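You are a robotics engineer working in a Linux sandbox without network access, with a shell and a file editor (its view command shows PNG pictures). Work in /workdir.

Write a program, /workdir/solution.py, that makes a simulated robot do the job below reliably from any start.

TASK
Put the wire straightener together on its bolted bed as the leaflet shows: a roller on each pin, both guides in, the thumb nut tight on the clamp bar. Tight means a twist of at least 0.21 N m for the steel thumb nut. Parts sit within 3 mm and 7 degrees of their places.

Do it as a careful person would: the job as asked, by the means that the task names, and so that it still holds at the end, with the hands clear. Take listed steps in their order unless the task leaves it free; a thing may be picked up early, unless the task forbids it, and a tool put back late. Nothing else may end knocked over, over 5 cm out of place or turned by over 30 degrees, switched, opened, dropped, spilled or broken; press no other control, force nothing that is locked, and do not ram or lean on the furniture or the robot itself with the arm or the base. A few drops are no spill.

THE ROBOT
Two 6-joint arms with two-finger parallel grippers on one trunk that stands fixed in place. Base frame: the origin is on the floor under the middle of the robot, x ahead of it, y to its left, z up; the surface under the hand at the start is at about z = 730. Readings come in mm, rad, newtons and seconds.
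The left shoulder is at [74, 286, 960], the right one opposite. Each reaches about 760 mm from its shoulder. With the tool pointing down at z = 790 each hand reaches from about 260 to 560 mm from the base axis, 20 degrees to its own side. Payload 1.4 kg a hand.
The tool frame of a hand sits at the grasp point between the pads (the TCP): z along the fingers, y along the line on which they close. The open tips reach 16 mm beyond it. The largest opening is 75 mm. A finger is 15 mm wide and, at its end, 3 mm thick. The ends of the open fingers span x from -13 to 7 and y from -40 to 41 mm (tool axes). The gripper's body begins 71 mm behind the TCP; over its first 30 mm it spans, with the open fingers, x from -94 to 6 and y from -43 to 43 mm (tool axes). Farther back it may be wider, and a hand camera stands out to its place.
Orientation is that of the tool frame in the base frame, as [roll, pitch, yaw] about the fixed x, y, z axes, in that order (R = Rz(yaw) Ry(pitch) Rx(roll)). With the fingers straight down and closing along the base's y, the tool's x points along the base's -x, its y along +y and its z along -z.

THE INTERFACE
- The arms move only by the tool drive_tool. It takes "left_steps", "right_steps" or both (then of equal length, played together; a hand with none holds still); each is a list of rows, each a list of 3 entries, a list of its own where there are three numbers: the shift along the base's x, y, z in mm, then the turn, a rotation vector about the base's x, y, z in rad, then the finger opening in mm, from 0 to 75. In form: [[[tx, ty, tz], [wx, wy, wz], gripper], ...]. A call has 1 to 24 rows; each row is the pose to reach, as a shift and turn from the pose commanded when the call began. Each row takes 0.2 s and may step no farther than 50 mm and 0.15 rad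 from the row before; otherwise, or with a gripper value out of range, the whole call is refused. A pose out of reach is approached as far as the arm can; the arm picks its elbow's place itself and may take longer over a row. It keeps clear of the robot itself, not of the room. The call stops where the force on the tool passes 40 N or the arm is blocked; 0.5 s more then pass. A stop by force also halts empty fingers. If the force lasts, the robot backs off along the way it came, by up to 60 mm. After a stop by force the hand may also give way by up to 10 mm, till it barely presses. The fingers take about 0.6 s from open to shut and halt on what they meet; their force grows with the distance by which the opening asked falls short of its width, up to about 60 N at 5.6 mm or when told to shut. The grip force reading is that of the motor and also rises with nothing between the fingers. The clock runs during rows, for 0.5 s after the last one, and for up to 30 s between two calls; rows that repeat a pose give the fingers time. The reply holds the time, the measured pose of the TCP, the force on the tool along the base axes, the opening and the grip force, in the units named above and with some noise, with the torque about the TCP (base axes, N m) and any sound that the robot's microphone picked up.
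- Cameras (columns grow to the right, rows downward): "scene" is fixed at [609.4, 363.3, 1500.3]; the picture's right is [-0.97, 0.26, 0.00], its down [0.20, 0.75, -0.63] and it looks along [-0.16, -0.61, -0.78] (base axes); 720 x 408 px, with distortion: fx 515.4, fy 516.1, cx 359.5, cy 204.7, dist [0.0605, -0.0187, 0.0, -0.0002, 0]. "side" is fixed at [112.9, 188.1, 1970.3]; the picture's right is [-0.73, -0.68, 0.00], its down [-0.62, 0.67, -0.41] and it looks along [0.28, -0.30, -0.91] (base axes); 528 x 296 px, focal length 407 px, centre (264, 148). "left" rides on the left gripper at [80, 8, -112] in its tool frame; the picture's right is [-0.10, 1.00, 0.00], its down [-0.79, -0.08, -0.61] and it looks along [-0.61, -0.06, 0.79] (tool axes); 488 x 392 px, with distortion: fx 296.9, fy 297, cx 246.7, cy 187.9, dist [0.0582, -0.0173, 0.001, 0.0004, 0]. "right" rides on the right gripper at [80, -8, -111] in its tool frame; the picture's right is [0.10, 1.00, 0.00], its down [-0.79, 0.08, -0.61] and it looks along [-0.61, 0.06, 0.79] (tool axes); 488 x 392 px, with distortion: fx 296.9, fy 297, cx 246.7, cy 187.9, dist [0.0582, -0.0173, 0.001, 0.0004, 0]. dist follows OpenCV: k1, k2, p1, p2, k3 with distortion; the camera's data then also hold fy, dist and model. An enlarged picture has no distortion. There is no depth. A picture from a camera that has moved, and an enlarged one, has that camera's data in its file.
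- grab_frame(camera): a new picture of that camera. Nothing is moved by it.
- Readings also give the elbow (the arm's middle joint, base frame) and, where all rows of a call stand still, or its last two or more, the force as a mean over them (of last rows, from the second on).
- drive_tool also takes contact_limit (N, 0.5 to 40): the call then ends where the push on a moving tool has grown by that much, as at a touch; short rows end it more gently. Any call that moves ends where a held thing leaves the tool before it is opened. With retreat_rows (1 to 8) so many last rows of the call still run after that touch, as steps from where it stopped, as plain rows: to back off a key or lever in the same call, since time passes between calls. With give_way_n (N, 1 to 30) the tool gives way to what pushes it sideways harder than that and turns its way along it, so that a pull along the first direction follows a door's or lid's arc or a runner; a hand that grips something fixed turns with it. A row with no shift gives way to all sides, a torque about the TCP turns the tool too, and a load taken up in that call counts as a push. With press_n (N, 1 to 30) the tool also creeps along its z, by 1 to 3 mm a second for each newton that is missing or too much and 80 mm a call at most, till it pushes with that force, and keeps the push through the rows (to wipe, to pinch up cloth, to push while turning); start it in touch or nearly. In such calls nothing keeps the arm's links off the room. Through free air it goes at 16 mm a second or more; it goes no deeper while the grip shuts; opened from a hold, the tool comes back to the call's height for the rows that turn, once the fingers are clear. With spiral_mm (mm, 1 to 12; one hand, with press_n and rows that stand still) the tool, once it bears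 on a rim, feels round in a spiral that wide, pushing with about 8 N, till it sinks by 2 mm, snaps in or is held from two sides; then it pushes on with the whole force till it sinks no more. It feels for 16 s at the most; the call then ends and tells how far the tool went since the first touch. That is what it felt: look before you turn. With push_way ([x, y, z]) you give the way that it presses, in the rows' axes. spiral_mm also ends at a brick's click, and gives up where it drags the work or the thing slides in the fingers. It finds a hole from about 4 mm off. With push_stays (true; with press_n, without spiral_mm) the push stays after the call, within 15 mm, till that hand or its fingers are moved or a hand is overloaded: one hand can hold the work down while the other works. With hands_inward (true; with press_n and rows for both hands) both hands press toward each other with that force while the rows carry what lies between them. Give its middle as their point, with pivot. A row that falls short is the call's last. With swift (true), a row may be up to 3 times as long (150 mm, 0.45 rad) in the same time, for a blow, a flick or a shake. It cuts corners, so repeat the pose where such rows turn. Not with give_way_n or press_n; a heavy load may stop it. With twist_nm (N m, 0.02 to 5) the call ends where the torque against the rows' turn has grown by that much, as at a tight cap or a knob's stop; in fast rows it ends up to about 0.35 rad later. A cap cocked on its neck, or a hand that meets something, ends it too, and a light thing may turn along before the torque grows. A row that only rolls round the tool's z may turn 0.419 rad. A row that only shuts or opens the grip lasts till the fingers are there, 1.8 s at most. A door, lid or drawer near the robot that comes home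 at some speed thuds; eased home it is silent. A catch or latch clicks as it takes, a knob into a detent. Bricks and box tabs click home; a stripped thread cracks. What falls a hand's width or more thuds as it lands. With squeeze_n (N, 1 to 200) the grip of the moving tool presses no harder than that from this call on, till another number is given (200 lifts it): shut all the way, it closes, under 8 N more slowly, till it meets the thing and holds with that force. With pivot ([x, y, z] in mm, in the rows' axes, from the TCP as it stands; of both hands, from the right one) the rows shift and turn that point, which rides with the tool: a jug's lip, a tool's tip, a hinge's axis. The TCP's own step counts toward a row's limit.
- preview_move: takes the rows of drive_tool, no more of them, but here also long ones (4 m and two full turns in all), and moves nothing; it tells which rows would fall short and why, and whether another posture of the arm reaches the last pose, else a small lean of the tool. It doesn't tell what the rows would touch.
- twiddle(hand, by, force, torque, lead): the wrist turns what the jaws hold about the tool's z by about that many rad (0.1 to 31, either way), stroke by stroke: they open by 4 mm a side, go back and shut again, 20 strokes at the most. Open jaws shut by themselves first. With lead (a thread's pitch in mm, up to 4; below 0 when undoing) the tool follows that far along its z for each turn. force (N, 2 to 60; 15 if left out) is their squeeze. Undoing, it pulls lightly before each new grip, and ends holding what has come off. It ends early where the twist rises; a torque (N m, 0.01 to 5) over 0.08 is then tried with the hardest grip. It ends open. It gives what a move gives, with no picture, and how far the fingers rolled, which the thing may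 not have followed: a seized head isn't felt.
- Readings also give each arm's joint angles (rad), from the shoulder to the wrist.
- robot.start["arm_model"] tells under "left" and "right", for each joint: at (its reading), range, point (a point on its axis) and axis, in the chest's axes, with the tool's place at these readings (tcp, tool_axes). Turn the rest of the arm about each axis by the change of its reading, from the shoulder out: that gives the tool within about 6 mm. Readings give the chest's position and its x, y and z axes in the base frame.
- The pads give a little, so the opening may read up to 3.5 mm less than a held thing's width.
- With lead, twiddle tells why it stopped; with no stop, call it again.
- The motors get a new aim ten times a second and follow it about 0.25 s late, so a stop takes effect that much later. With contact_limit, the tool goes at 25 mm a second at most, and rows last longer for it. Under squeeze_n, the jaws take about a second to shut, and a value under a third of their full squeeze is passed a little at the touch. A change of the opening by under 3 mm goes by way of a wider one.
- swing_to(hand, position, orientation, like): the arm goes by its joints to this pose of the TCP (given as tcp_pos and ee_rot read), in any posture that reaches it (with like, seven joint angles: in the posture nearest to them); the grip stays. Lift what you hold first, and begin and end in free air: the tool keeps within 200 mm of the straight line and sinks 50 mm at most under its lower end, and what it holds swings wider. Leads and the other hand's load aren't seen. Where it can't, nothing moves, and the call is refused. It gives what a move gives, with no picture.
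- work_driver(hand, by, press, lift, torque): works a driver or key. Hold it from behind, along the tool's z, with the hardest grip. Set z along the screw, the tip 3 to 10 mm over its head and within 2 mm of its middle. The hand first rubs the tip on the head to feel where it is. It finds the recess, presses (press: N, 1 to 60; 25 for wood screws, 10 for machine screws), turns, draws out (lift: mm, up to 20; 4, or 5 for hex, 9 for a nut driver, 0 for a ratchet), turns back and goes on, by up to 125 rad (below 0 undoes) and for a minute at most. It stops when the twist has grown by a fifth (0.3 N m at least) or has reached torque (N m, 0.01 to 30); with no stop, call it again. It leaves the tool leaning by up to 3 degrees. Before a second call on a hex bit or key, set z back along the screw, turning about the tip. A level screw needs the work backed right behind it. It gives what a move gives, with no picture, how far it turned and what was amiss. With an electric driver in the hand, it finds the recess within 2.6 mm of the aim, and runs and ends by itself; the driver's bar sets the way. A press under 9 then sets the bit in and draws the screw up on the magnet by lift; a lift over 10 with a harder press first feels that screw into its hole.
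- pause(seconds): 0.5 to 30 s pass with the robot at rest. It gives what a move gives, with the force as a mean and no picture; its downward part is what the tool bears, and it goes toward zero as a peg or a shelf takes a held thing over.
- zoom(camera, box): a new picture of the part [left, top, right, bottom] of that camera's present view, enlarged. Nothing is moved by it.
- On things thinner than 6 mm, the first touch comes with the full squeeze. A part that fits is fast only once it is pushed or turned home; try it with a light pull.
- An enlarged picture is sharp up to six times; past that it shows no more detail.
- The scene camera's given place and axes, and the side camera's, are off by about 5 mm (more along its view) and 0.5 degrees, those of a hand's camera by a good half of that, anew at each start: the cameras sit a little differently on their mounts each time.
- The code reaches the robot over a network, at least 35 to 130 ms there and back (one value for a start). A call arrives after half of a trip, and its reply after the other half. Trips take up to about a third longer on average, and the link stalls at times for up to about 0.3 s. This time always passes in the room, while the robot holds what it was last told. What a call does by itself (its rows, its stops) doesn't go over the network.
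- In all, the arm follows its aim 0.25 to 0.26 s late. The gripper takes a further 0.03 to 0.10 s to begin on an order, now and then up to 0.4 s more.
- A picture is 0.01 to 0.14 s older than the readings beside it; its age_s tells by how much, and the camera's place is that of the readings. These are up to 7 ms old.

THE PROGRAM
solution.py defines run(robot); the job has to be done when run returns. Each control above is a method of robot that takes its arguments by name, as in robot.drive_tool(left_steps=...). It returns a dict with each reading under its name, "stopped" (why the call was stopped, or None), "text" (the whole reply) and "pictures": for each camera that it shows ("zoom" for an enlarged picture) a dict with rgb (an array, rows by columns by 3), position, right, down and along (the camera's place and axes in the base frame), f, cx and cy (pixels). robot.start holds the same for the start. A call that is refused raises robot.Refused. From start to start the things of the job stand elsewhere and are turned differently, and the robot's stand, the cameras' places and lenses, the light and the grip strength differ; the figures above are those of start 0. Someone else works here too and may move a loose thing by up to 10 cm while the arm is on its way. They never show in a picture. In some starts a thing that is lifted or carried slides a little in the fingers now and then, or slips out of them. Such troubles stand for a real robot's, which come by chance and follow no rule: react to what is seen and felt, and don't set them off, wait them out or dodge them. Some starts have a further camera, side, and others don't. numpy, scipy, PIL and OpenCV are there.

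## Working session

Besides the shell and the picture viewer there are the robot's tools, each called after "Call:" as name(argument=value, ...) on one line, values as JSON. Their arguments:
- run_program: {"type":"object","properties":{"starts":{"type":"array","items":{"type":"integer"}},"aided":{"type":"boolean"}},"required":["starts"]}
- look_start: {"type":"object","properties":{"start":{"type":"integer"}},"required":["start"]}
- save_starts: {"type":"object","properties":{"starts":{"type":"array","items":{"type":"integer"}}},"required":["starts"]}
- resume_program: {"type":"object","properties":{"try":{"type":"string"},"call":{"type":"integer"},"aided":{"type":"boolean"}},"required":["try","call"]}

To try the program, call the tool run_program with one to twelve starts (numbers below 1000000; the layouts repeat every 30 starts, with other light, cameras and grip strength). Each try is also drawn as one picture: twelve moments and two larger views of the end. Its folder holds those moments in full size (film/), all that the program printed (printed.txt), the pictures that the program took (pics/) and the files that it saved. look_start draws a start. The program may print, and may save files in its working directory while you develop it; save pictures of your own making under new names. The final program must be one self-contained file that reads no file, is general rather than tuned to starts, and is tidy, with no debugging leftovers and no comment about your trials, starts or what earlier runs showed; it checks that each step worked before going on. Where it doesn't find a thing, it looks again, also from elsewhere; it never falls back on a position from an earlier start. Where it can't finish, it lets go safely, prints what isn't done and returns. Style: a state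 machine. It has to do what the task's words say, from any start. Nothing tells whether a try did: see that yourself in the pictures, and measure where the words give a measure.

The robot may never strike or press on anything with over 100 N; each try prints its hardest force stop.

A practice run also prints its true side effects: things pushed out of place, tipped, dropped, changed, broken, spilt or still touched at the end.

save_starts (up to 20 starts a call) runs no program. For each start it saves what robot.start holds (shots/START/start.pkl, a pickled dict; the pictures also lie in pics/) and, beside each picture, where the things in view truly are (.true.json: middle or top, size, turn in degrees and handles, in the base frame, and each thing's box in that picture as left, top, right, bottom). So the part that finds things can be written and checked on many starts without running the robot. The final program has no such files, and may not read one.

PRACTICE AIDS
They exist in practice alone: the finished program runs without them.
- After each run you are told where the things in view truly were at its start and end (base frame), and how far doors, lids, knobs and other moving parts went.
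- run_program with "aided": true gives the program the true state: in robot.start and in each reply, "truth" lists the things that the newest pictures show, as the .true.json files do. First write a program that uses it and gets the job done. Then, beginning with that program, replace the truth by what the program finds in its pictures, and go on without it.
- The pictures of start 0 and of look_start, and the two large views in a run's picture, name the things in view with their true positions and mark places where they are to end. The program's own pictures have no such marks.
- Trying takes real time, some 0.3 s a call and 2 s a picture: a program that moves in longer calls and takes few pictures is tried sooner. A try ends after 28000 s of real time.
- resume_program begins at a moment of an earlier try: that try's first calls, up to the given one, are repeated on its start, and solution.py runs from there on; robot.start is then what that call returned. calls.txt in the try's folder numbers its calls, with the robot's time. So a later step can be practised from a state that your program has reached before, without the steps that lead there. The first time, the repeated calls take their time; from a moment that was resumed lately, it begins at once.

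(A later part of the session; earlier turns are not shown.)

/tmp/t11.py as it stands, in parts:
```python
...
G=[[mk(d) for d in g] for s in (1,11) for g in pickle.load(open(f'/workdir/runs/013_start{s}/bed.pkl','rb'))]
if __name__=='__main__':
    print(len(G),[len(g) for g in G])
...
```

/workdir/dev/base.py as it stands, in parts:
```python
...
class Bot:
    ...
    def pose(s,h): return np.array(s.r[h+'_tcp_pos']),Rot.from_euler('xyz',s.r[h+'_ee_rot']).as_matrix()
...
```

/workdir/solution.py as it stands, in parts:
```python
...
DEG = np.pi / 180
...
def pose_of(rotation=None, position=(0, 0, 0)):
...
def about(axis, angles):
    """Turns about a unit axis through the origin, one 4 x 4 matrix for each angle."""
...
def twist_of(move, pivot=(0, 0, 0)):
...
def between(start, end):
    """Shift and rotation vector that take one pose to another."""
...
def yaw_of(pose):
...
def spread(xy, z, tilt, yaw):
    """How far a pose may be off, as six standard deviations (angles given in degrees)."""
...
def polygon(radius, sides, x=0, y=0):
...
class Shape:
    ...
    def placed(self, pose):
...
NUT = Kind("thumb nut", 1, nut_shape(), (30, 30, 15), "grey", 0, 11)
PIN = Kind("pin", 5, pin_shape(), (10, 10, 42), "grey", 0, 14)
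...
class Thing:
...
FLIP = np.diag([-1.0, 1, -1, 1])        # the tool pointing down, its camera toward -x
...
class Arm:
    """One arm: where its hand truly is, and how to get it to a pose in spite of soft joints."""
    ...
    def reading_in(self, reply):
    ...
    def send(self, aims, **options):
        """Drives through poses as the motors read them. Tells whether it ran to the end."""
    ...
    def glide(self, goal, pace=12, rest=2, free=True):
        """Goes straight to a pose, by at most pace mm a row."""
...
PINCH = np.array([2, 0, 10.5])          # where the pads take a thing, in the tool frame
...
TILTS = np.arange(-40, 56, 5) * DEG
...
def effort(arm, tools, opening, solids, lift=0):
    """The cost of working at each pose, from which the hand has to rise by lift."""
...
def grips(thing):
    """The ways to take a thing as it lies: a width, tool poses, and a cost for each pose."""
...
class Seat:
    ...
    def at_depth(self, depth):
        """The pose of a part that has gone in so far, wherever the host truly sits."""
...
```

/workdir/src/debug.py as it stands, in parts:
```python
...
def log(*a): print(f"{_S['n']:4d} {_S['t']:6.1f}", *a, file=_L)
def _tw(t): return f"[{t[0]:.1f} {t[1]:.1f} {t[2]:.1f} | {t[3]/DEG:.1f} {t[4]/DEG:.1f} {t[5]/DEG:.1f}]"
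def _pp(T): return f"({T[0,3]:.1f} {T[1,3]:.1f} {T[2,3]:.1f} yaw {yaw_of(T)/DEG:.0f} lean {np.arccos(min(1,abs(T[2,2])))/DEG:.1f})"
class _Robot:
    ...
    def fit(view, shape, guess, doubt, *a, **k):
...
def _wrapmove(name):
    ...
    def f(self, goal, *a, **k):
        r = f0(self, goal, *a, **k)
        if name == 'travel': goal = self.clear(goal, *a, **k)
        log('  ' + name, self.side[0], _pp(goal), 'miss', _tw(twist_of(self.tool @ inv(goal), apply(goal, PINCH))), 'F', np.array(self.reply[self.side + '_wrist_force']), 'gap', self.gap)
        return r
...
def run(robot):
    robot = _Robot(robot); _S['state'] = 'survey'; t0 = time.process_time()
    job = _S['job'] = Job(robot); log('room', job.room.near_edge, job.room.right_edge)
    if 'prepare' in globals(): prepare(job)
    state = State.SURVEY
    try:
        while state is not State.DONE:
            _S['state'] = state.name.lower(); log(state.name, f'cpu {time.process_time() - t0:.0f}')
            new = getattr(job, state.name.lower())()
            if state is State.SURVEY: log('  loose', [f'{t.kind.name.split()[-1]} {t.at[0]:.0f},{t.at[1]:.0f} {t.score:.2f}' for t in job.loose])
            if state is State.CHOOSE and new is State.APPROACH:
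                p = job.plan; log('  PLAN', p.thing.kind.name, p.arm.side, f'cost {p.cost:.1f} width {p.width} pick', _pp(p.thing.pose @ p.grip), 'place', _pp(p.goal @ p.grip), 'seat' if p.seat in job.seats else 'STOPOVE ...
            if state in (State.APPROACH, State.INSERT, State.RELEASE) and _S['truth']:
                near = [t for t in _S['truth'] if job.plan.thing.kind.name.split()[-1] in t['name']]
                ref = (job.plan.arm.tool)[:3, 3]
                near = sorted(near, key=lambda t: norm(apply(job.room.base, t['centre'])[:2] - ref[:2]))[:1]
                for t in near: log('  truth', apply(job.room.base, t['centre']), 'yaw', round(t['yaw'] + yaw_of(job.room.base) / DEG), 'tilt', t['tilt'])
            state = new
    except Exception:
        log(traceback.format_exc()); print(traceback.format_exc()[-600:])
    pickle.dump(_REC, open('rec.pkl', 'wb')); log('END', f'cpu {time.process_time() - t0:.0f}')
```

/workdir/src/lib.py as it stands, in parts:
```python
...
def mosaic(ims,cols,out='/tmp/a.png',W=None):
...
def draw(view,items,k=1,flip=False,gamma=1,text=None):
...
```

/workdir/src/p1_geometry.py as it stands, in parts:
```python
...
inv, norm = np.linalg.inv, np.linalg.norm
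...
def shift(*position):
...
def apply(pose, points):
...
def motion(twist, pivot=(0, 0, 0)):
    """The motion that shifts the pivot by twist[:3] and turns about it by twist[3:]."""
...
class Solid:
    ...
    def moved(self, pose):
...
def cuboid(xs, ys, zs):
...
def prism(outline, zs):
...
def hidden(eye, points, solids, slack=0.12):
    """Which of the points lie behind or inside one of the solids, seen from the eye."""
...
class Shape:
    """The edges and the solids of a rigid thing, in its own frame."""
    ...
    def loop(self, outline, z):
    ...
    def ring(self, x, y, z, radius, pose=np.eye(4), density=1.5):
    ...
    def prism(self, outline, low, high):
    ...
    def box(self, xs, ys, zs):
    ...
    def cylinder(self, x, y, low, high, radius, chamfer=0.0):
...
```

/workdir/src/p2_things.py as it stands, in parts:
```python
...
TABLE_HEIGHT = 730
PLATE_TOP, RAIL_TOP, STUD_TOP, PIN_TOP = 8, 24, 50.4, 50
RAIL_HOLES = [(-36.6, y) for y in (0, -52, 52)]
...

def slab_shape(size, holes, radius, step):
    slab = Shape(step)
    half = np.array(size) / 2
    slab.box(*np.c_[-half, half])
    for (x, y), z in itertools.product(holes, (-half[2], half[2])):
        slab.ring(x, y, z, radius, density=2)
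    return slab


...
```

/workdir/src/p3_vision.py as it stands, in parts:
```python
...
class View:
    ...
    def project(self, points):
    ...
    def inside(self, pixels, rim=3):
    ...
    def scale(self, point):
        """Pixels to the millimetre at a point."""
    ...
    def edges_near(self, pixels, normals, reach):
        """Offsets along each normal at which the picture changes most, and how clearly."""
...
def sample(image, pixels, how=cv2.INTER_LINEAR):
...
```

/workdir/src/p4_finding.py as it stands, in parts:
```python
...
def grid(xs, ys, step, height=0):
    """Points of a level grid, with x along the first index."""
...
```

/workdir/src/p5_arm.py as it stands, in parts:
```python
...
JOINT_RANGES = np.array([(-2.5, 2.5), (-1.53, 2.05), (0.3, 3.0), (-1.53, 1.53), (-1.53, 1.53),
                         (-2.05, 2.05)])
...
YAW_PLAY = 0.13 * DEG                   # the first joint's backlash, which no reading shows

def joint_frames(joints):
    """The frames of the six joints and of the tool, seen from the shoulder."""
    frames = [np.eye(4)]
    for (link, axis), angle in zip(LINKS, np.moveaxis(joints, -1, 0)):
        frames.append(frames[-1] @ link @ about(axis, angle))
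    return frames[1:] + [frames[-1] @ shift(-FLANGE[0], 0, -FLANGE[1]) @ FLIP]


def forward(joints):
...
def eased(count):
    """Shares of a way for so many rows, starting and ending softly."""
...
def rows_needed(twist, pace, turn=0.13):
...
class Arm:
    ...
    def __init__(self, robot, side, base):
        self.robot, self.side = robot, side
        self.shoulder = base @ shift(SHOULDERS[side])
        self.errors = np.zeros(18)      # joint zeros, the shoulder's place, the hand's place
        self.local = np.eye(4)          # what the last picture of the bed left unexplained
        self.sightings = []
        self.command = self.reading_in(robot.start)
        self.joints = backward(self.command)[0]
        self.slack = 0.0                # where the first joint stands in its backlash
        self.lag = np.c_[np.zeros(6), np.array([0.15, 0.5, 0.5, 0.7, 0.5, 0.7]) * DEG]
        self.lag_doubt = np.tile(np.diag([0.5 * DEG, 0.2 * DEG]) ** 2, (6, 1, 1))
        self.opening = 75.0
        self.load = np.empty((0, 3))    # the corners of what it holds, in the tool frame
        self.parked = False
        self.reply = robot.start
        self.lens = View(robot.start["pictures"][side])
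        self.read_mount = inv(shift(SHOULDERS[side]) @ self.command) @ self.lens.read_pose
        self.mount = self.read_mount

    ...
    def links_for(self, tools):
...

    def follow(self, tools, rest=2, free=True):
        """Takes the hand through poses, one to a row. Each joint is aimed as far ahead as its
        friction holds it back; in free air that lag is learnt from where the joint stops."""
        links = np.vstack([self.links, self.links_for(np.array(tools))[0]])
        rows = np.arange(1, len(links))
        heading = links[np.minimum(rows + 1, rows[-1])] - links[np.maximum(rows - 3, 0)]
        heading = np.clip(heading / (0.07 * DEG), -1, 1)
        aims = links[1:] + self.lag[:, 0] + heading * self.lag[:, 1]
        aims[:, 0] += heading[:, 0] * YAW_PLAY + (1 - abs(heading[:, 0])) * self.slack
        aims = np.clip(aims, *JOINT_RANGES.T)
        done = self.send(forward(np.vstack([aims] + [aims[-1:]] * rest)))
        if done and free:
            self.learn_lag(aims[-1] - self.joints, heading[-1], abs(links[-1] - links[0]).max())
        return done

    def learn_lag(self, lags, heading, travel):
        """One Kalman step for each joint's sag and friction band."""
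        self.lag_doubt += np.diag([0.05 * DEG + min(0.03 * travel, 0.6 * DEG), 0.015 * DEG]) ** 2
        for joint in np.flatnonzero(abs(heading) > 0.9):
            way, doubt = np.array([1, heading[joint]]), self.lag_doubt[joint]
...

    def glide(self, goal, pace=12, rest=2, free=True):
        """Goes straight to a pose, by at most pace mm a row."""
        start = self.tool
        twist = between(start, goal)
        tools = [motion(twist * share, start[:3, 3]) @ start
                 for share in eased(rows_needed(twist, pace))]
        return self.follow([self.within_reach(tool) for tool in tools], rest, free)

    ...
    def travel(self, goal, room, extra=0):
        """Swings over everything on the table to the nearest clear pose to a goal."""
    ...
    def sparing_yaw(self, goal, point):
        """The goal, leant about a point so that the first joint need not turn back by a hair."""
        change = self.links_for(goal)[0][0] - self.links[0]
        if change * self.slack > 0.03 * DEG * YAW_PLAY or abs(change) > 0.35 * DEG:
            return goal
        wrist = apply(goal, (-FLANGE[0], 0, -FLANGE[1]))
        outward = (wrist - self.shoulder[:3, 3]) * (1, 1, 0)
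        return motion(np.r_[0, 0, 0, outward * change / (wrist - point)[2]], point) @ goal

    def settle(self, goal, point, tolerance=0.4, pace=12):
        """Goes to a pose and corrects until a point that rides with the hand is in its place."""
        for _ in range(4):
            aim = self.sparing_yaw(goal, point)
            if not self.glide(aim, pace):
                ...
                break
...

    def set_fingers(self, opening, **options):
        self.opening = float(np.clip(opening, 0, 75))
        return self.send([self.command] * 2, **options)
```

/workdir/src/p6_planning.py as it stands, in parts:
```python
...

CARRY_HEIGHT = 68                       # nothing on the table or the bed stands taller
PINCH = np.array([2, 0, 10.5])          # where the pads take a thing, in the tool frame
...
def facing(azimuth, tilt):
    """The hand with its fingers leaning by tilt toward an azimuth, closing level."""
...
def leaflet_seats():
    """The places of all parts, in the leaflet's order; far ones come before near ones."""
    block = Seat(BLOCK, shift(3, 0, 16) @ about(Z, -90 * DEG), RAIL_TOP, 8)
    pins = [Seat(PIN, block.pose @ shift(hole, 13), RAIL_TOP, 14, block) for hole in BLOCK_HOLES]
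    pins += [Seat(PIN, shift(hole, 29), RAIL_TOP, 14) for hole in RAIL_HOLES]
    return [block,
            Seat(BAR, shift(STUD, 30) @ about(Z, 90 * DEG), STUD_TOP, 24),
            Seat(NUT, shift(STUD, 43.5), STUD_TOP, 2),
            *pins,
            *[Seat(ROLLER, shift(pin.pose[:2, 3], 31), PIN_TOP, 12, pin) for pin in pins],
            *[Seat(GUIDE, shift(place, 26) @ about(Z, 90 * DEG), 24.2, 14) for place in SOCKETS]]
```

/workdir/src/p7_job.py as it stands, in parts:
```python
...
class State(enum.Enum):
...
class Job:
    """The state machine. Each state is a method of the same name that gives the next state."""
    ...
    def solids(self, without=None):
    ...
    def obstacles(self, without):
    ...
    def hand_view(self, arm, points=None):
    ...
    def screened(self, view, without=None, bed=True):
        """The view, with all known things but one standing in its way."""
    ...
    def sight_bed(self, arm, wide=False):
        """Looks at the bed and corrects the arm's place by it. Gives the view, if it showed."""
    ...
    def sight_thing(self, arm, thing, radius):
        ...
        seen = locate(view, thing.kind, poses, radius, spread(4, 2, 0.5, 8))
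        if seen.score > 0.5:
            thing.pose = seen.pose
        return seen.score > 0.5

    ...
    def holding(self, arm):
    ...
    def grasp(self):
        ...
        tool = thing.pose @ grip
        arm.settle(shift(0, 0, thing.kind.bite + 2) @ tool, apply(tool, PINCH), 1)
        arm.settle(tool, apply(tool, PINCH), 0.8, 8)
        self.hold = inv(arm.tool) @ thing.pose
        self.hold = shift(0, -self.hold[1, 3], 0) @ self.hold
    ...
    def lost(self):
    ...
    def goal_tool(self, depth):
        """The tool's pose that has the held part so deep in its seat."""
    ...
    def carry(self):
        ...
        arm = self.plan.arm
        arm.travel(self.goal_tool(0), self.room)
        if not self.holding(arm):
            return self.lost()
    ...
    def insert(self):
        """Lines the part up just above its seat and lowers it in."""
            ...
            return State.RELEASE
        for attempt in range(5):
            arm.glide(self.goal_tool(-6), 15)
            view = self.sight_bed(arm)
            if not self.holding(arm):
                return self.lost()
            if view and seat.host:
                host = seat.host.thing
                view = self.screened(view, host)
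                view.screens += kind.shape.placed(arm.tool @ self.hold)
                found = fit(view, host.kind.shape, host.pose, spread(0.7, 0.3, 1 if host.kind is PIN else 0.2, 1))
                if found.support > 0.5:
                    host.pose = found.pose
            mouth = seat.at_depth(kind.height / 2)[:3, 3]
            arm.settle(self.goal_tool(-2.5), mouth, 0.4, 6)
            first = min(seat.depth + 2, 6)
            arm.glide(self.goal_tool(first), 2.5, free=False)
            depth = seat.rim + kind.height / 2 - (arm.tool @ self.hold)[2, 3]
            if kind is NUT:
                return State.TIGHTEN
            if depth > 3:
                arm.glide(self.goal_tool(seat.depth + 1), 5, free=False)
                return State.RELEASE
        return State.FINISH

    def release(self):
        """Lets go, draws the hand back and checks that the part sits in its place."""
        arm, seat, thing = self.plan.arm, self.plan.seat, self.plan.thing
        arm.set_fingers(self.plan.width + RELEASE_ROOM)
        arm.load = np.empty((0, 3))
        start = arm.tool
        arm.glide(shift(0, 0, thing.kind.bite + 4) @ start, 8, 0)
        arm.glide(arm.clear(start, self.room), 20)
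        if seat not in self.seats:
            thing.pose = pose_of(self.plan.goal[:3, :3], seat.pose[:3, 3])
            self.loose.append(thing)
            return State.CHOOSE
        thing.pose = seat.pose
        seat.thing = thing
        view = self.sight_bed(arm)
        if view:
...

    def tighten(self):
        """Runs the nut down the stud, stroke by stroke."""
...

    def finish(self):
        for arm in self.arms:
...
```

View /tmp/a.png

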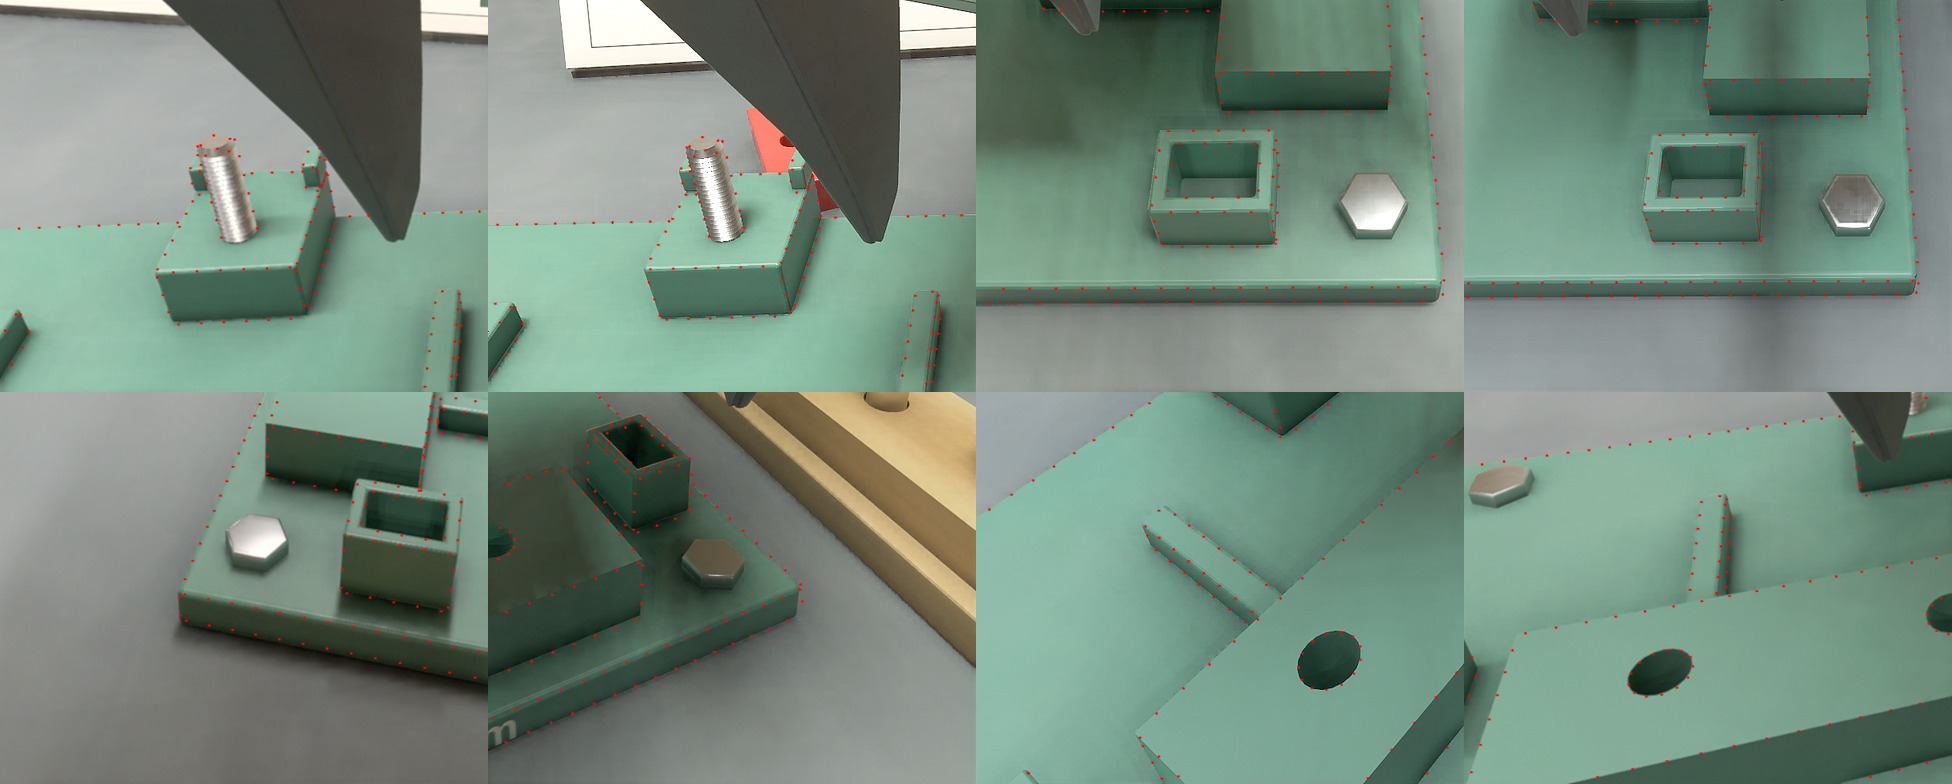

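```bash
cd /workdir; cat > /tmp/ba.py <<'E'
import sys;sys.path.insert(0,'/tmp')
from t11 import *
P=dict(px=64.6,py=114.6,pt=9.4,bx=64.6,by=114.6,pb=1.0,rx0=-56,rx1=-20,rt=26,hx=-36.6,hy=52,hr=5.2,sx0=26,sx1=64.2,sy=15.2,st=25.8,lx0=55.4,lx1=64.1,ly0=11.8,ly1=15.3,lt=33,
 gx0=-18,gx1=24.7,gy0=46,gy1=51.3,gt=17.7,kx=-21.7,ky=99.1,ka=11,kb=8.1,kt=26.2,ki=8.4,kj=5.4,kti=26.2,ux=38,ut=52.4,ur=4,ox=52,oy=102,orad=7,ot=14,oa=0.0)
def model(p,step=1.3):
    g=type('g',(),p);bed=Shape(step)
    rect=lambda a,b:np.array([(-a,-b),(a,-b),(a,b),(-a,b)])
    bed.loop(rect(g.px,g.py),g.pt);bed.loop(rect(g.bx,g.by),g.pb);bed.solids.append(cuboid((-g.px,g.px),(-g.py,g.py),(g.pb,g.pt)))
    bed.box((g.rx0,g.rx1),(-78,78),(10,g.rt));bed.box((g.sx0,g.sx1),(-g.sy,g.sy),(10,g.st))
    for y in (0,-1,1):bed.ring(g.hx,y*g.hy,g.rt,g.hr,density=2)
    for s in (-1,1):
        bed.box((g.lx0,g.lx1),(g.ly0*s,g.ly1*s),(g.st,g.lt));bed.box((g.gx0,g.gx1),(g.gy0*s,g.gy1*s),(10,g.gt))
        bed.box((g.kx-g.ka,g.kx+g.ka),(s*g.ky-g.kb,s*g.ky+g.kb),(10,g.kt));bed.loop((g.kx,s*g.ky)+rect(g.ki,g.kj),max(g.kti,g.kt-.1) if 0 else g.kt)
        for t in (-1,1):
            a=np.arange(6)*np.pi/3+g.oa/7;bed.prism(np.c_[t*g.ox+g.orad*np.cos(a),s*g.oy+g.orad*np.sin(a)],10,g.ot)
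    bed.cylinder(g.ux,0,20,g.ut,g.ur,.8)
    return bed
def allrows(shape,eye):
    rows=[shape.samples]
    for x,y,low,high,radius in shape.rounds:
        toward=np.arctan2(eye[1]-y,eye[0]-x);half=np.arccos(radius/np.hypot(eye[0]-x,eye[1]-y))
        for a in (toward-half,toward+half):
            f=np.array([x+radius*np.cos(a),y+radius*np.sin(a)]);z=np.linspace(low,high,24);rows.append(np.c_[np.tile(f,(24,1)),z,np.tile([0,0,1.],(24,1))])
    return np.vstack(rows)
if __name__=='__main__':
  for g in G:
    for v in g:v.pose=shift(0,0,2)@v.pose;v.screens=[s.moved(shift(0,0,2)) for s in v.screens]
  # bolts: first guess from bright blobs
  pts=[]
  for g in G:
    v=g[0];gr=grid((35,65),(85,115),1,13)
    for sx in (-1,1):
      for sy in (-1,1):
        q=gr*(sx,sy,1);px=v.project(q)
        if v.inside(px).all() and not hidden(v.eye,q.reshape(-1,3)[::37]+2*Z,v.screens).any():
            c=sample(v.rgb,px).astype(float);m=(c[...,0]>c[...,1]*.93)&(gr[...,0]<62)&(gr[...,1]<112)
            if m.sum()>60:pts.append([*gr[m].mean(0)[:2],m.sum()])
  pts=np.median(pts,0);print('bolt',pts);P['ox'],P['oy']=pts[:2];P['orad']=6.3
  names=list(P);n=len(names)
  for width in (.9,.7,.5,.4,.3,.3,.25,.25):
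    M=model(P);Ms=[model({**P,k:P[k]+1e-4}) for k in names]
    N=n+6*len(G);H=np.zeros((N,N));b=np.zeros(N);sup=[]
    for gi,g in enumerate(G):
        eye=g[0].eye;rows=allrows(M,eye);D=np.stack([(allrows(m,eye)[:,:3]-rows[:,:3])/1e-4 if len(m.samples)==len(M.samples) else 0*rows[:,:3] for m in Ms],-1)
        vis=~hidden(eye,rows[:,:3],M.solids)
        for v in g:
            px=v.project(rows[:,:3]);ok=vis&v.inside(px,6);ok[ok]=~hidden(v.eye,rows[ok,:3],v.screens)
            if ok.sum()<10:continue
            p=rows[ok,:3];px=px[ok];w=v.project(p+.1*rows[ok,3:])-px;nr=np.c_[-w[:,1],w[:,0]]/(norm(w,axis=1,keepdims=True)+1e-9)
            wp=max(.7,width*v.scale(p.mean(0)));off,cl=v.edges_near(px,nr,np.ceil(3*wp))
            sh=cl*np.exp(-.5*(off/wp)**2);tot=sh.sum(1);tr=tot/(tot+.15);miss=(sh*off).sum(1)/(tot+1e-9);sup.append(tr.mean())
            loc=apply(inv(v.pose),p);pull=np.c_[nr,-(nr*loc[:,:2]).sum(1)/loc[:,2]];pull=(pull*v.focal[0]/loc[:,2:])@v.pose[:3,:3].T
            J=np.c_[np.einsum('ij,ijk->ik',pull,D[ok]),pull,np.cross(p,pull)];idx=np.r_[np.arange(n),n+6*gi+np.arange(6)];W=tr/wp**2
            H[np.ix_(idx,idx)]+=J.T@(J*W[:,None]);b[idx]+=J.T@(W*miss)
    d=np.linalg.solve(H+np.eye(N)*3,b)*1.2
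    for k,x in zip(names,d):P[k]+=x
    for gi,g in enumerate(G):
        for v in g:v.pose=inv(motion(d[n+6*gi:n+6*gi+6]))@v.pose
    print(width,round(np.mean(sup),3),abs(d[:n]).max().round(2))
  print({k:round(float(v),2) for k,v in P.items()})
  pickle.dump((P,[g[0].pose for g in G]),open('/workdir/dev/ba.pkl','wb'))
  Zs=[v for g in G for v in g[1:]]
  def pick(c,n):
    c=np.array(c,float);L=sorted(Zs,key=lambda v:norm(v.project(c)-v.size/2)-20*v.scale(c));return L[:n]
  M=model(P);mosaic([draw(v,[(M,np.eye(4))],1,True,.75) for c in [(45,0,30),(-22,99,20),(-55,-105,5)] for v in pick(c,1)],3)
E
time python3 /tmp/ba.py
```

```text
bolt [ 51.34 100.58 113.  ]
0.9 0.811 0.89
0.7 0.81 0.17
0.5 0.792 0.13
0.4 0.781 0.13
0.3 0.765 0.16
0.3 0.767 0.1
0.25 0.754 0.04
0.25 0.755 0.02
{'px': 64.46, 'py': 114.56, 'pt': 9.21, 'bx': 64.65, 'by': 114.92, 'pb': 0.81, 'rx0': -55.66, 'rx1': -19.65, 'rt': 25.83, 'hx': -36.13, 'hy': 51.97, 'hr': 5.1, 'sx0': 26.04, 'sx1': 64.02, 'sy': 15.25, 'st': 25.11, 'lx0': 55.63, 'lx1': 64.04, 'ly0': 11.66, 'ly1': 15.35, 'lt': 32.2, 'gx0': -17.5, 'gx1': 25.02, 'gy0': 45.74, 'gy1': 51.2, 'gt': 17.28, 'kx': -21.17, 'ky': 98.94, 'ka': 11.07, 'kb': 8.11, 'kt': 25.48, 'ki': 8.32, 'kj': 5.33, 'kti': 26.2, 'ux': 38.36, 'ut': 51.59, 'ur': 3.82, 'ox': 50.91, 'oy': 100.19, 'orad': 7.11, 'ot': 12.87, 'oa': -0.09}
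real	0m10.619s
user	0m18.029s
sys	0m0.990s
```

```bash
cd /workdir; python3 - <<'E'
p=open('/tmp/ba.py').read()
p=p.replace("P=dict(px=64.6,","P=dict(pc=0,bc=0,oc=0,pz=10,px=64.6,").replace("rx0=-56,","").replace("rt=26,","")
p=p.replace("g=type('g',(),p);","g=type('g',(),dict(p,rx0=-56,rt=26));")
p=p.replace("rect(g.px,g.py),g.pt","rect(g.px,g.py)+(g.pc,0),g.pt").replace("rect(g.bx,g.by),g.pb","rect(g.bx,g.by)+(g.bc,0),g.pb").replace("t*g.ox+","g.oc+t*g.ox+").replace("(10,g.","(g.pz,g.").replace("],10,g.ot","],g.pz,g.ot").replace("cuboid((-g.px,g.px)","cuboid((g.pc-g.px,g.pc+g.px)")
p=p.replace("(.9,.7,.5,.4,.3,.3,.25,.25)","(.9,.7,.5,.4,.3,.3,.25,.25,.25,.25,.25,.25)")
open('/tmp/ba.py','w').write(p)
E
python3 /tmp/ba.py | tail -2
```

```text
0.25 0.762 0.04
{'pc': -0.08, 'bc': 0.17, 'oc': -1.05, 'pz': 10.26, 'px': 64.51, 'py': 114.55, 'pt': 9.46, 'bx': 65.07, 'by': 114.79, 'pb': 0.9, 'rx1': -19.96, 'hx': -36.45, 'hy': 51.97, 'hr': 5.1, 'sx0': 25.72, 'sx1': 63.7, 'sy': 15.21, 'st': 25.41, 'lx0': 55.24, 'lx1': 63.67, 'ly0': 11.66, 'ly1': 15.34, 'lt': 32.59, 'gx0': -17.79, 'gx1': 24.71, 'gy0': 45.74, 'gy1': 51.19, 'gt': 17.54, 'kx': -21.51, 'ky': 98.93, 'ka': 11.08, 'kb': 8.11, 'kt': 25.69, 'ki': 8.33, 'kj': 5.32, 'kti': 26.2, 'ux': 37.97, 'ut': 51.91, 'ur': 3.82, 'ox': 50.96, 'oy': 99.9, 'orad': 6.97, 'ot': 13.6, 'oa': -0.01}
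```

View /tmp/a.png

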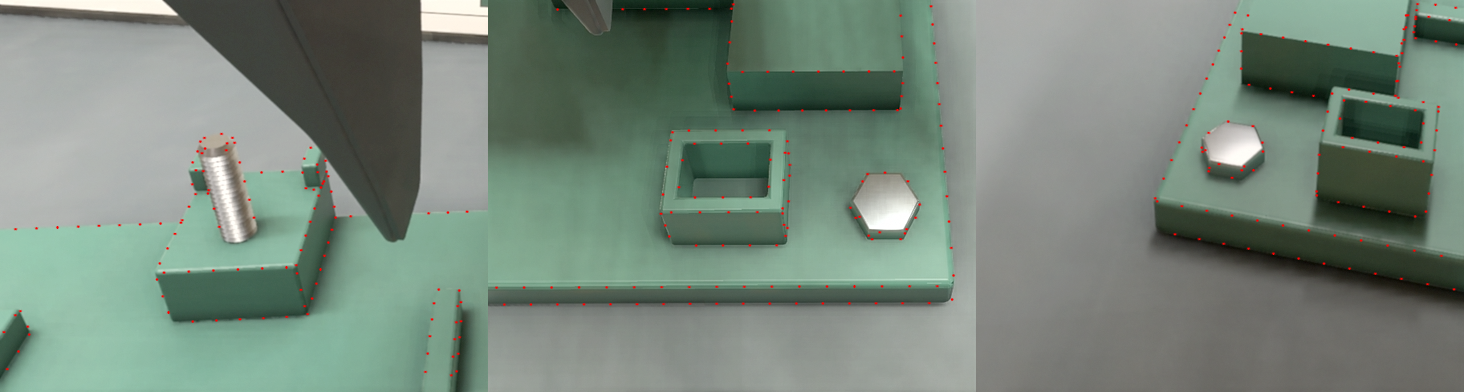

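```bash
cd /workdir/src; python3 - <<'E'
p=open('p2_things.py').read()
i=p.index('PLATE_TOP, RAIL_TOP');j=p.index('def slab_shape')
p=p[:i]+'''PLATE_TOP, RAIL_TOP, STUD_TOP, PIN_TOP = 10, 26, 52, 52
RAIL_HOLES = [(-36.5, y) for y in (0, -52, 52)]
BLOCK_HOLES = [(x, -10) for x in (-26, 26)]
SOCKETS = [(-21.5, y) for y in (-99, 99)]
STUD = (38, 0)
RACK_HOLES = [(0, y) for y in (-76, -38, 0, 38, 76)]


def bed_shape():
    bed, foot = Shape(2), PLATE_TOP + 0.2
    corners = np.array([(-1, -1), (1, -1), (1, 1), (-1, 1)])
    bed.loop(corners * (64.5, 114.6), 9.45)
    bed.loop(corners * (64.9, 114.8), 0.9)
    bed.solids.append(prism(corners * (64.5, 114.6), (0.9, 9.45)))
    bed.box((-56, -20), (-78, 78), (foot, RAIL_TOP))
    bed.box((25.7, 63.7), (-15.2, 15.2), (foot, 25.4))
    for x, y in RAIL_HOLES:
        bed.ring(x, y, RAIL_TOP, 5.1, density=2)
    for side in (-1, 1):
        bed.box((55.2, 63.7), (11.7 * side, 15.3 * side), (25.4, 32.6))
        bed.box((-17.8, 24.7), (45.75 * side, 51.2 * side), (foot, 17.55))
        for x in (-52, 49.9):
            bed.prism(polygon(7, 6)[:, ::-1] + (x, 100 * side), foot, 13.6)
    for x, y in SOCKETS:
        bed.prism((x, y) + corners * (11.1, 8.1), foot, 25.7)
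        bed.loop((x, y) + corners * (8.33, 5.32), 25.7)
    bed.cylinder(*STUD, 22, STUD_TOP, 3.82, 0.8)
    return bed


'''+p[j:]
open('p2_things.py','w').write(p)
p=open('p6_planning.py').read()
p=p.replace("shift(3, 0, 16)","shift(2.85, 0, 18)").replace("shift(hole, 29)","shift(hole, 31)").replace("shift(STUD, 30)","shift(STUD, 32)").replace("43.5","45.5").replace("3], 31), PIN_TOP","3], 33), PIN_TOP").replace("shift(place, 26) @ about(Z, 90 * DEG), 24.2, 14","shift(place, 28) @ about(Z, 90 * DEG), RAIL_TOP, 14").replace("CARRY_HEIGHT = 68","CARRY_HEIGHT = 70")
open('p6_planning.py','w').write(p)
E
cat > /tmp/exp.py <<'E'
def run(robot):
    L=open('log.txt','w');np.set_printoptions(precision=2,suppress=True,linewidth=200)
    a=Arm(robot,'right',np.eye(4));l=Arm(robot,'left',np.eye(4))
    l.glide(shift(230,380,1020)@FLIP,40)
    P=shift(520,-60,900)@facing(.45,.5);a.glide(P,30)
    way=np.array([-.3,.6,-.74])
    def series(step,n,calls,rest=1,**k):
        E=[]
        for c in range(calls):
            C=a.command;a.send([shift(way*step*(i+1))@C for i in range(n)]+[shift(way*step*n)@C]*rest,**k)
            E.append(between(a.command,a.reading_in(a.reply)))
        E=np.array(E)[1:];print(step,n,rest,k,'mean',E.mean(0)[:3],'sd',E.std(0)[:3],E.std(0)[3:]/DEG,'t',a.reply['time_s'],file=L);print('   y:',E[:,1],'x:',E[:,0],file=L)
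    series(1,5,2)
    series(.03,23,9);series(.07,20,9);series(.15,10,9);series(.4,4,9);series(1.6,1,9);series(1.6,1,9,6);series(.4,4,9,contact_limit=30)
E
cat p[0-6]*.py /tmp/exp.py > ../solution.py
```

```text
(no output)
```

Call:
run_program(starts=[0])

```text
start 0: the program ran to its end; ended at 185 s after 67 calls; force stops 0; side effects: none; picture: runs/014_start0/film.png
truly, at the start (base frame, mm): slide block middle [392.0, -102.0, 738.0], turned -67.0 degrees; axle pin middle [362.0, -192.0, 763.0], turned -91.0 degrees; grooved roller middle [326.0, 96.0, 737.0], turned -173.0 degrees; axle pin middle [400.0, -193.0, 763.0], turned -91.0 degrees; grooved roller middle [299.0, -147.0, 737.0], turned 178.0 degrees; axle pin middle [438.0, -193.0, 763.0], turned -91.0 degrees; grooved roller middle [429.0, -295.0, 737.0], turned 151.0 degrees; axle pin middle [476.0, -194.0, 763.0], turned -91.0 degrees; grooved roller middle [316.0, -381.0, 737.0], turned -77.0 degrees; axle pin middle [514.0, -195.0, 763.0], turned -91.0 degrees; grooved roller middle [450.0, -358.0, 737.0], turned -98.0 degrees; wire guide middle [249.0, -284.0, 748.0], turned 70.0 degrees; wire guide middle [595.0, 54.0, 748.0], turned -50.0 degrees; clamp bar middle [593.0, -180.0, 736.0], turned -46.0 degrees; steel thumb nut middle [603.0, -267.0, 737.0], turned 159.0 degrees; pin rack middle [438.0, -193.0, 743.0], turned -91.0 degrees
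truly, at the end (base frame, mm): slide block middle [392.0, -102.0, 738.0], turned -67.0 degrees; axle pin middle [362.0, -192.0, 763.0], turned -91.0 degrees; grooved roller middle [326.0, 96.0, 737.0], turned -173.0 degrees; axle pin middle [400.0, -193.0, 763.0], turned -91.0 degrees; grooved roller middle [299.0, -147.0, 737.0], turned 178.0 degrees; axle pin middle [438.0, -193.0, 763.0], turned -91.0 degrees; grooved roller middle [429.0, -295.0, 737.0], turned 151.0 degrees; axle pin middle [476.0, -194.0, 763.0], turned -91.0 degrees; axle pin middle [514.0, -195.0, 763.0], turned -91.0 degrees; grooved roller middle [450.0, -358.0, 737.0], turned -98.0 degrees; wire guide middle [249.0, -284.0, 748.0], turned 70.0 degrees; wire guide middle [595.0, 54.0, 748.0], turned -50.0 degrees; clamp bar middle [593.0, -180.0, 736.0], turned -46.0 degrees; steel thumb nut middle [603.0, -267.0, 737.0], turned 159.0 degrees; pin rack middle [438.0, -193.0, 743.0], turned -91.0 degrees; green reel middle [490.0, 295.0, 740.0], turned -90.0 degrees
```

```bash
cd /workdir; cat runs/014_start0/log.txt
```

```text
1 5 1 {} mean [-1.64 -0.54  1.86] sd [0. 0. 0.] [0. 0. 0.] t 11.6
   y: [-0.54] x: [-1.64]
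0.03 23 1 {} mean [-1.3  -0.72  0.16] sd [0.39 0.45 0.59] [0.03 0.09 0.12] t 60.4
   y: [-0.77 -0.68 -1.29 -1.01 -0.62 -1.24  0.05 -0.16] x: [-1.32 -0.92 -2.01 -1.   -1.09 -1.89 -1.08 -1.07]
0.07 20 1 {} mean [-1.36 -0.83  0.52] sd [0.48 0.56 0.42] [0.05 0.1  0.03] t 103.7
   y: [-0.64 -0.48 -0.42  0.14 -0.8  -1.54 -1.38 -1.52] x: [-1.43 -1.61 -1.39 -0.17 -1.25 -1.73 -1.71 -1.59]
0.15 10 1 {} mean [-1.49 -1.39  1.12] sd [0.42 0.53 0.54] [0.04 0.05 0.04] t 129.1
   y: [-1.62 -1.62 -0.62 -2.32 -1.72 -0.92 -0.82 -1.42] x: [-1.29 -1.44 -1.59 -1.24 -0.99 -2.24 -1.09 -2.04]
0.4 4 1 {} mean [-1.53 -0.82  1.94] sd [0.29 0.53 0.75] [0.06 0.07 0.05] t 143.6
   y: [-1.24 -0.7  -0.16 -0.72 -0.18 -0.84 -1.9  -0.76] x: [-1.68 -1.7  -1.62 -1.14 -1.46 -1.88 -1.   -1.72]
1.6 1 1 {} mean [-1.11  0.12  2.56] sd [0.53 0.53 0.5 ] [0.02 0.06 0.02] t 152.7
   y: [ 0.42 -0.14 -0.4  -0.56 -0.22  0.32  1.16  0.4 ] x: [-2.16 -1.58 -1.4  -0.82 -0.44 -0.86 -0.88 -0.7 ]
1.6 1 6 {} mean [-1.48 -0.03  1.58] sd [0.85 0.37 0.58] [0.04 0.06 0.04] t 170.9
   y: [-0.22 -0.38  0.56 -0.   -0.56  0.28 -0.28  0.36] x: [-0.74 -0.26 -1.18 -0.5  -2.12 -2.34 -2.06 -2.58]
0.4 4 1 {'contact_limit': 30} mean [-2.14 -0.25  0.98] sd [0.44 0.34 0.44] [0.06 0.05 0.02] t 185.4
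   y: [ 0.34  0.18 -0.68 -0.44 -0.2  -0.46 -0.12 -0.58] x: [-2.52 -2.04 -1.76 -1.58 -1.7  -2.42 -2.94 -2.16]
```

```bash
cd /workdir/src; python3 - <<'E'
p=open('p5_arm.py').read()
p=p.replace('''        self.lag = np.c_[np.zeros(6), np.array([0.15, 0.5, 0.5, 0.7, 0.5, 0.7]) * DEG]
        self.lag_doubt = np.tile(np.diag([0.5 * DEG, 0.2 * DEG]) ** 2, (6, 1, 1))
''','''        self.sag = np.zeros(6)          # how far each joint comes to rest short of its aim
        self.sag_doubt = 9.0            # the variance of that, over that of a single stop
''')
p=p.replace('''

def joint_frames''','''FRICTION = np.array([0.08, 0.2, 0.18, 0.5, 0.38, 0.4]) * DEG   # how far each joint trails its aim


def joint_frames''',1)
i=p.index('    def follow');j=p.index('    def glide')
p=p[:i]+'''    def follow(self, tools, rest=2, free=True):
        """Takes the hand through poses, one to a row. Each joint is aimed as far ahead as its
        friction holds it back; in free air its sag is learnt from where it stops."""
        links = np.vstack([self.links, self.links_for(np.array(tools))[0]])
        rows = np.arange(1, len(links))
        heading = links[np.minimum(rows + 1, rows[-1])] - links[np.maximum(rows - 6, 0)]
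        heading = np.clip(heading / (0.08 * DEG), -1, 1)
        aims = links[1:] + self.sag + heading * FRICTION
        aims[:, 0] += heading[:, 0] * YAW_PLAY + (1 - abs(heading[:, 0])) * self.slack
        aims = np.clip(aims, *JOINT_RANGES.T)
        done = self.send(forward(np.vstack([aims] + [aims[-1:]] * rest)))
        if done and free:
            self.sag_doubt += 0.2 + abs(links[-1] - links[0]).max() / (15 * DEG)
            gain = self.sag_doubt / (self.sag_doubt + 1)
            self.sag += gain * np.clip(links[-1] - self.links, -0.03, 0.03)
            self.sag_doubt *= 1 - gain
        return done

'''+p[j:]
p=p.replace('''leant about a point so that the first joint need not turn back by a hair."""''','''leant about a point so that the first joint need not turn by a hair."""''')
p=p.replace("        if change * self.slack > 0.03 * DEG * YAW_PLAY or abs(change) > 0.35 * DEG:","        if abs(change) > 0.3 * DEG:")
i=p.index('    def settle');j=p.index('    def set_fingers')
p=p[:i]+'''    def settle(self, goal, point, tolerance, pace=12, tries=3):
        """Goes to a pose and corrects until a point that rides with the hand is in its place."""
        for _ in range(tries):
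            aim = self.sparing_yaw(goal, point)
            if not self.glide(aim, pace):
                return False
            if norm(twist_of(self.tool @ inv(aim), point)[:3] * (1, 1, 0.6)) < tolerance:
                break
        return True

'''+p[j:]
p=p.replace('''        self.opening = float(np.clip(opening, 0, 75))
''','''        self.opening = float(np.clip(opening, 0, 75))
        self.sag_doubt += 1
''')
open('p5_arm.py','w').write(p)

p=open('p7_job.py').read()
p=p.replace('''        if seen.score > 0.5:
            thing.pose = seen.pose
        return seen.score > 0.5''','''        if seen.score > 0.35:
            thing.pose = seen.pose
        return seen.score > 0.35''')
p=p.replace('''        arm.settle(shift(0, 0, thing.kind.bite + 2) @ tool, apply(tool, PINCH), 1)
        arm.settle(tool, apply(tool, PINCH), 0.8, 8)
''','''        arm.settle(shift(0, 0, thing.kind.bite + 2) @ tool, apply(tool, PINCH), 1.8)
        arm.settle(tool, apply(tool, PINCH), 1.3, 8, 2)
''')
p=p.replace('''        arm.travel(self.goal_tool(0), self.room)
''','''        if self.plan.seat.kind is NUT and self.plan.seat in self.seats:
            self.plan.goal = self.plan.goal @ about(Z, self.sweep(self.plan.goal, self.plan.grip)[1])
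        arm.travel(self.goal_tool(0), self.room)
''')
i=p.index('        for attempt in range(5):');j=p.index('    def release')
p=p[:i]+'''        for attempt in range(5):
            arm.glide(self.goal_tool(-7), 12)
            view = self.sight_bed(arm)
            if not self.holding(arm):
                return self.lost()
            if view and seat.host:
                host = seat.host.thing
                view = self.screened(view, host)
                view.screens += kind.shape.placed(arm.tool @ self.hold)
                found = fit(view, host.kind.shape, host.pose, spread(0.7, 0.3, 1 if host.kind is PIN else 0.2, 1))
                if found.support > 0.5:
                    host.pose = found.pose
            mouth = seat.at_depth(kind.height / 2)[:3, 3]
            arm.settle(self.goal_tool(-4.5), mouth, 1.2, 4, 2)
            arm.settle(self.goal_tool(-2), mouth, 0.8, 4)
            pressed = arm.sparing_yaw(self.goal_tool(4 if kind is NUT else 6), mouth)
            arm.glide(pressed, 3, free=False)
            if kind is NUT:
                return State.TIGHTEN
            if self.depth() < 3:
                self.stir(pressed)
            if self.depth() > 3:
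                arm.glide(arm.sparing_yaw(self.goal_tool(seat.depth + 2), mouth), 5, free=False)
                return State.RELEASE
        return State.FINISH

    def depth(self):
        """How far the held part has gone into its seat."""
        seat = self.plan.seat
        return seat.rim + seat.kind.height / 2 - (self.plan.arm.tool @ self.hold)[2, 3]

    def stir(self, pressed):
        """Circles with the part pressed lightly on the rim, so that it slips in if it is near."""
        turns = np.arange(1, 23) * 45 * DEG
        radii = 2.2 * np.sin(np.linspace(0.3, np.pi, len(turns)))
        self.plan.arm.follow(shift(0, 0, 0) @ np.array([shift(r * np.cos(a), r * np.sin(a), 0) @ pressed
                             for r, a in zip(radii, turns)]), free=False)

'''+p[j:]
i=p.index('    def tighten');j=p.index('    def finish')
p=p[:i]+'''    def sweep(self, pose, grip):
        """The least and the most that the nut can be turned from a pose with one grip on it."""
        turns = np.arange(-140, 141, 5) * DEG
        cost = effort(self.plan.arm, pose @ about(Z, turns) @ grip, 44, self.obstacles(self.plan.thing))
        blocked, best = np.r_[-1, np.flatnonzero(cost > 7), len(turns)], cost.argmin()
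        if cost[best] > 7:
            return 0.0, 0.0
        return turns[blocked[blocked < best].max() + 1], turns[blocked[blocked > best].min() - 1]

    def swing(self, pose, grip, start, end, drop=0, free=False):
        """Takes the hand round the nut's axis from one turn to another."""
        shares = eased(rows_needed(np.r_[0, 0, 0, 0, 0, end - start], 1, 0.16))
        tools = [shift(0, 0, -drop * share) @ pose @ about(Z, start + share * (end - start)) @ grip
                 for share in shares]
        return self.plan.arm.follow(tools, 1, free)

    def tighten(self):
        """Runs the nut down the stud, stroke by stroke."""
        return State.RELEASE

'''+p[j:]
open('p7_job.py','w').write(p)

p=open('debug.py').read()
p=p.replace("def run(robot):",'''def _truth(job, name):
    near = [t for t in _S['truth'] if name.split()[-1] in t['name']]
    near = sorted(near, key=lambda t: norm(apply(job.room.base, t['centre'])[:2] - job.plan.arm.tool[:2, 3]))[:1]
    return [f"truth {apply(job.room.base, t['centre'])} yaw {t['yaw'] + yaw_of(job.room.base) / DEG:.0f} tilt {t['tilt']}" for t in near]
def _wrapdepth():
    f0 = Job.depth
    def f(self):
        r = f0(self)
        if _S.get('dn') != _S['n']:
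            _S['dn'] = _S['n']; P = self.plan.arm.tool @ self.hold; k = self.plan.seat.kind
            off = apply(P, (0, 0, -k.height / 2 * np.sign(P[2, 2])))[:2] - self.plan.seat.at_depth(0)[:2, 3]
            log('  DEPTH', k.name, f'{r:.1f}', 'off', off, *_truth(self, k.name))
        return r
    Job.depth = f
_wrapdepth()
def run(robot):''')
i=p.index("                near = [t for t in _S['truth'] if job.plan");j=p.index("            state = new")
p=p[:i]+"                log('  ', *_truth(job, job.plan.thing.kind.name))\n"+p[j:]
open('debug.py','w').write(p)
E
cat > /tmp/exp.py <<'E'
def tighten(self):
    arm = self.plan.arm
    def report(tag, aim):
        tw = twist_of(arm.tool @ inv(aim), apply(aim, PINCH))
        log('  NUT', tag, _tw(tw), 'F', np.array(arm.reply[arm.side + '_wrist_force']), 'M', arm.reply[arm.side + '_moment'], 'gap', arm.gap, *_truth(self, 'nut'))
        return tw
    self.depth()
    pose = pose_of(self.plan.goal[:3, :3], self.plan.seat.at_depth(4)[:3, 3]); grip = inv(self.hold)
    low, high = self.sweep(pose, grip); log('  sweep', low / DEG, high / DEG)
    self.swing(pose, grip, 0, low, 1); report('first', pose @ about(Z, low) @ grip); self.depth()
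    height = (arm.tool @ self.hold)[2, 3]
    arm.set_fingers(42); arm.load = np.empty((0, 3))
    nut = Thing(NUT, shift(STUD, height)); width, tools, _ = next(grips(nut))
    toward = yaw_of(arm.tool @ FLIP); best = None
    toward = np.arctan2(*(np.array(STUD) - arm.shoulder[:2, 3])[::-1])
    for tool in tools[:len(TILTS)]:
        g = about(Z, toward) @ inv(nut.pose) @ tool; a, b = self.sweep(nut.pose, g)
        if best is None or b - a > best[2] - best[1] + 12 * DEG: best = g, a, b
    grip, low, high = best; log('  sweep', low / DEG, high / DEG, _pp(grip))
    arm.glide(shift(0, 0, 16) @ arm.tool); arm.glide(shift(0, 0, 16) @ nut.pose @ about(Z, high) @ grip); arm.glide(nut.pose @ about(Z, high) @ grip)
    for stroke in range(45):
        if stroke % 4 == 0:
            view = self.sight_bed(arm)
            view = self.hand_view(arm, nut.solids()[0].corners)
            f = fit(self.screened(view, bed=False), NUT.shape, nut.pose, spread(.7, 3, 1, 1), (8, 5, 3, 2, 1.4, 1)); log('  nut at', _pp(f.pose))
            if f.support > .5: nut.pose = shift(STUD, f.pose[2, 3])
            arm.glide(nut.pose @ about(Z, high) @ grip)
        arm.set_fingers(0, squeeze_n=60)
        self.swing(nut.pose, grip, high, low); tw = report(f'stroke {stroke}', nut.pose @ about(Z, low) @ grip)
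        if tw[5] > 6 * DEG or arm.gap < 20: break
        arm.set_fingers(42); self.swing(nut.pose, grip, low, high, free=True)
    self.plan.width = 36
    return State.RELEASE
Job.tighten = tighten
def prepare(job):
    job.seats = job.seats[:3]
E
cat p[0-9]*.py debug.py /tmp/exp.py > ../solution.py
```

```text
(no output)
```

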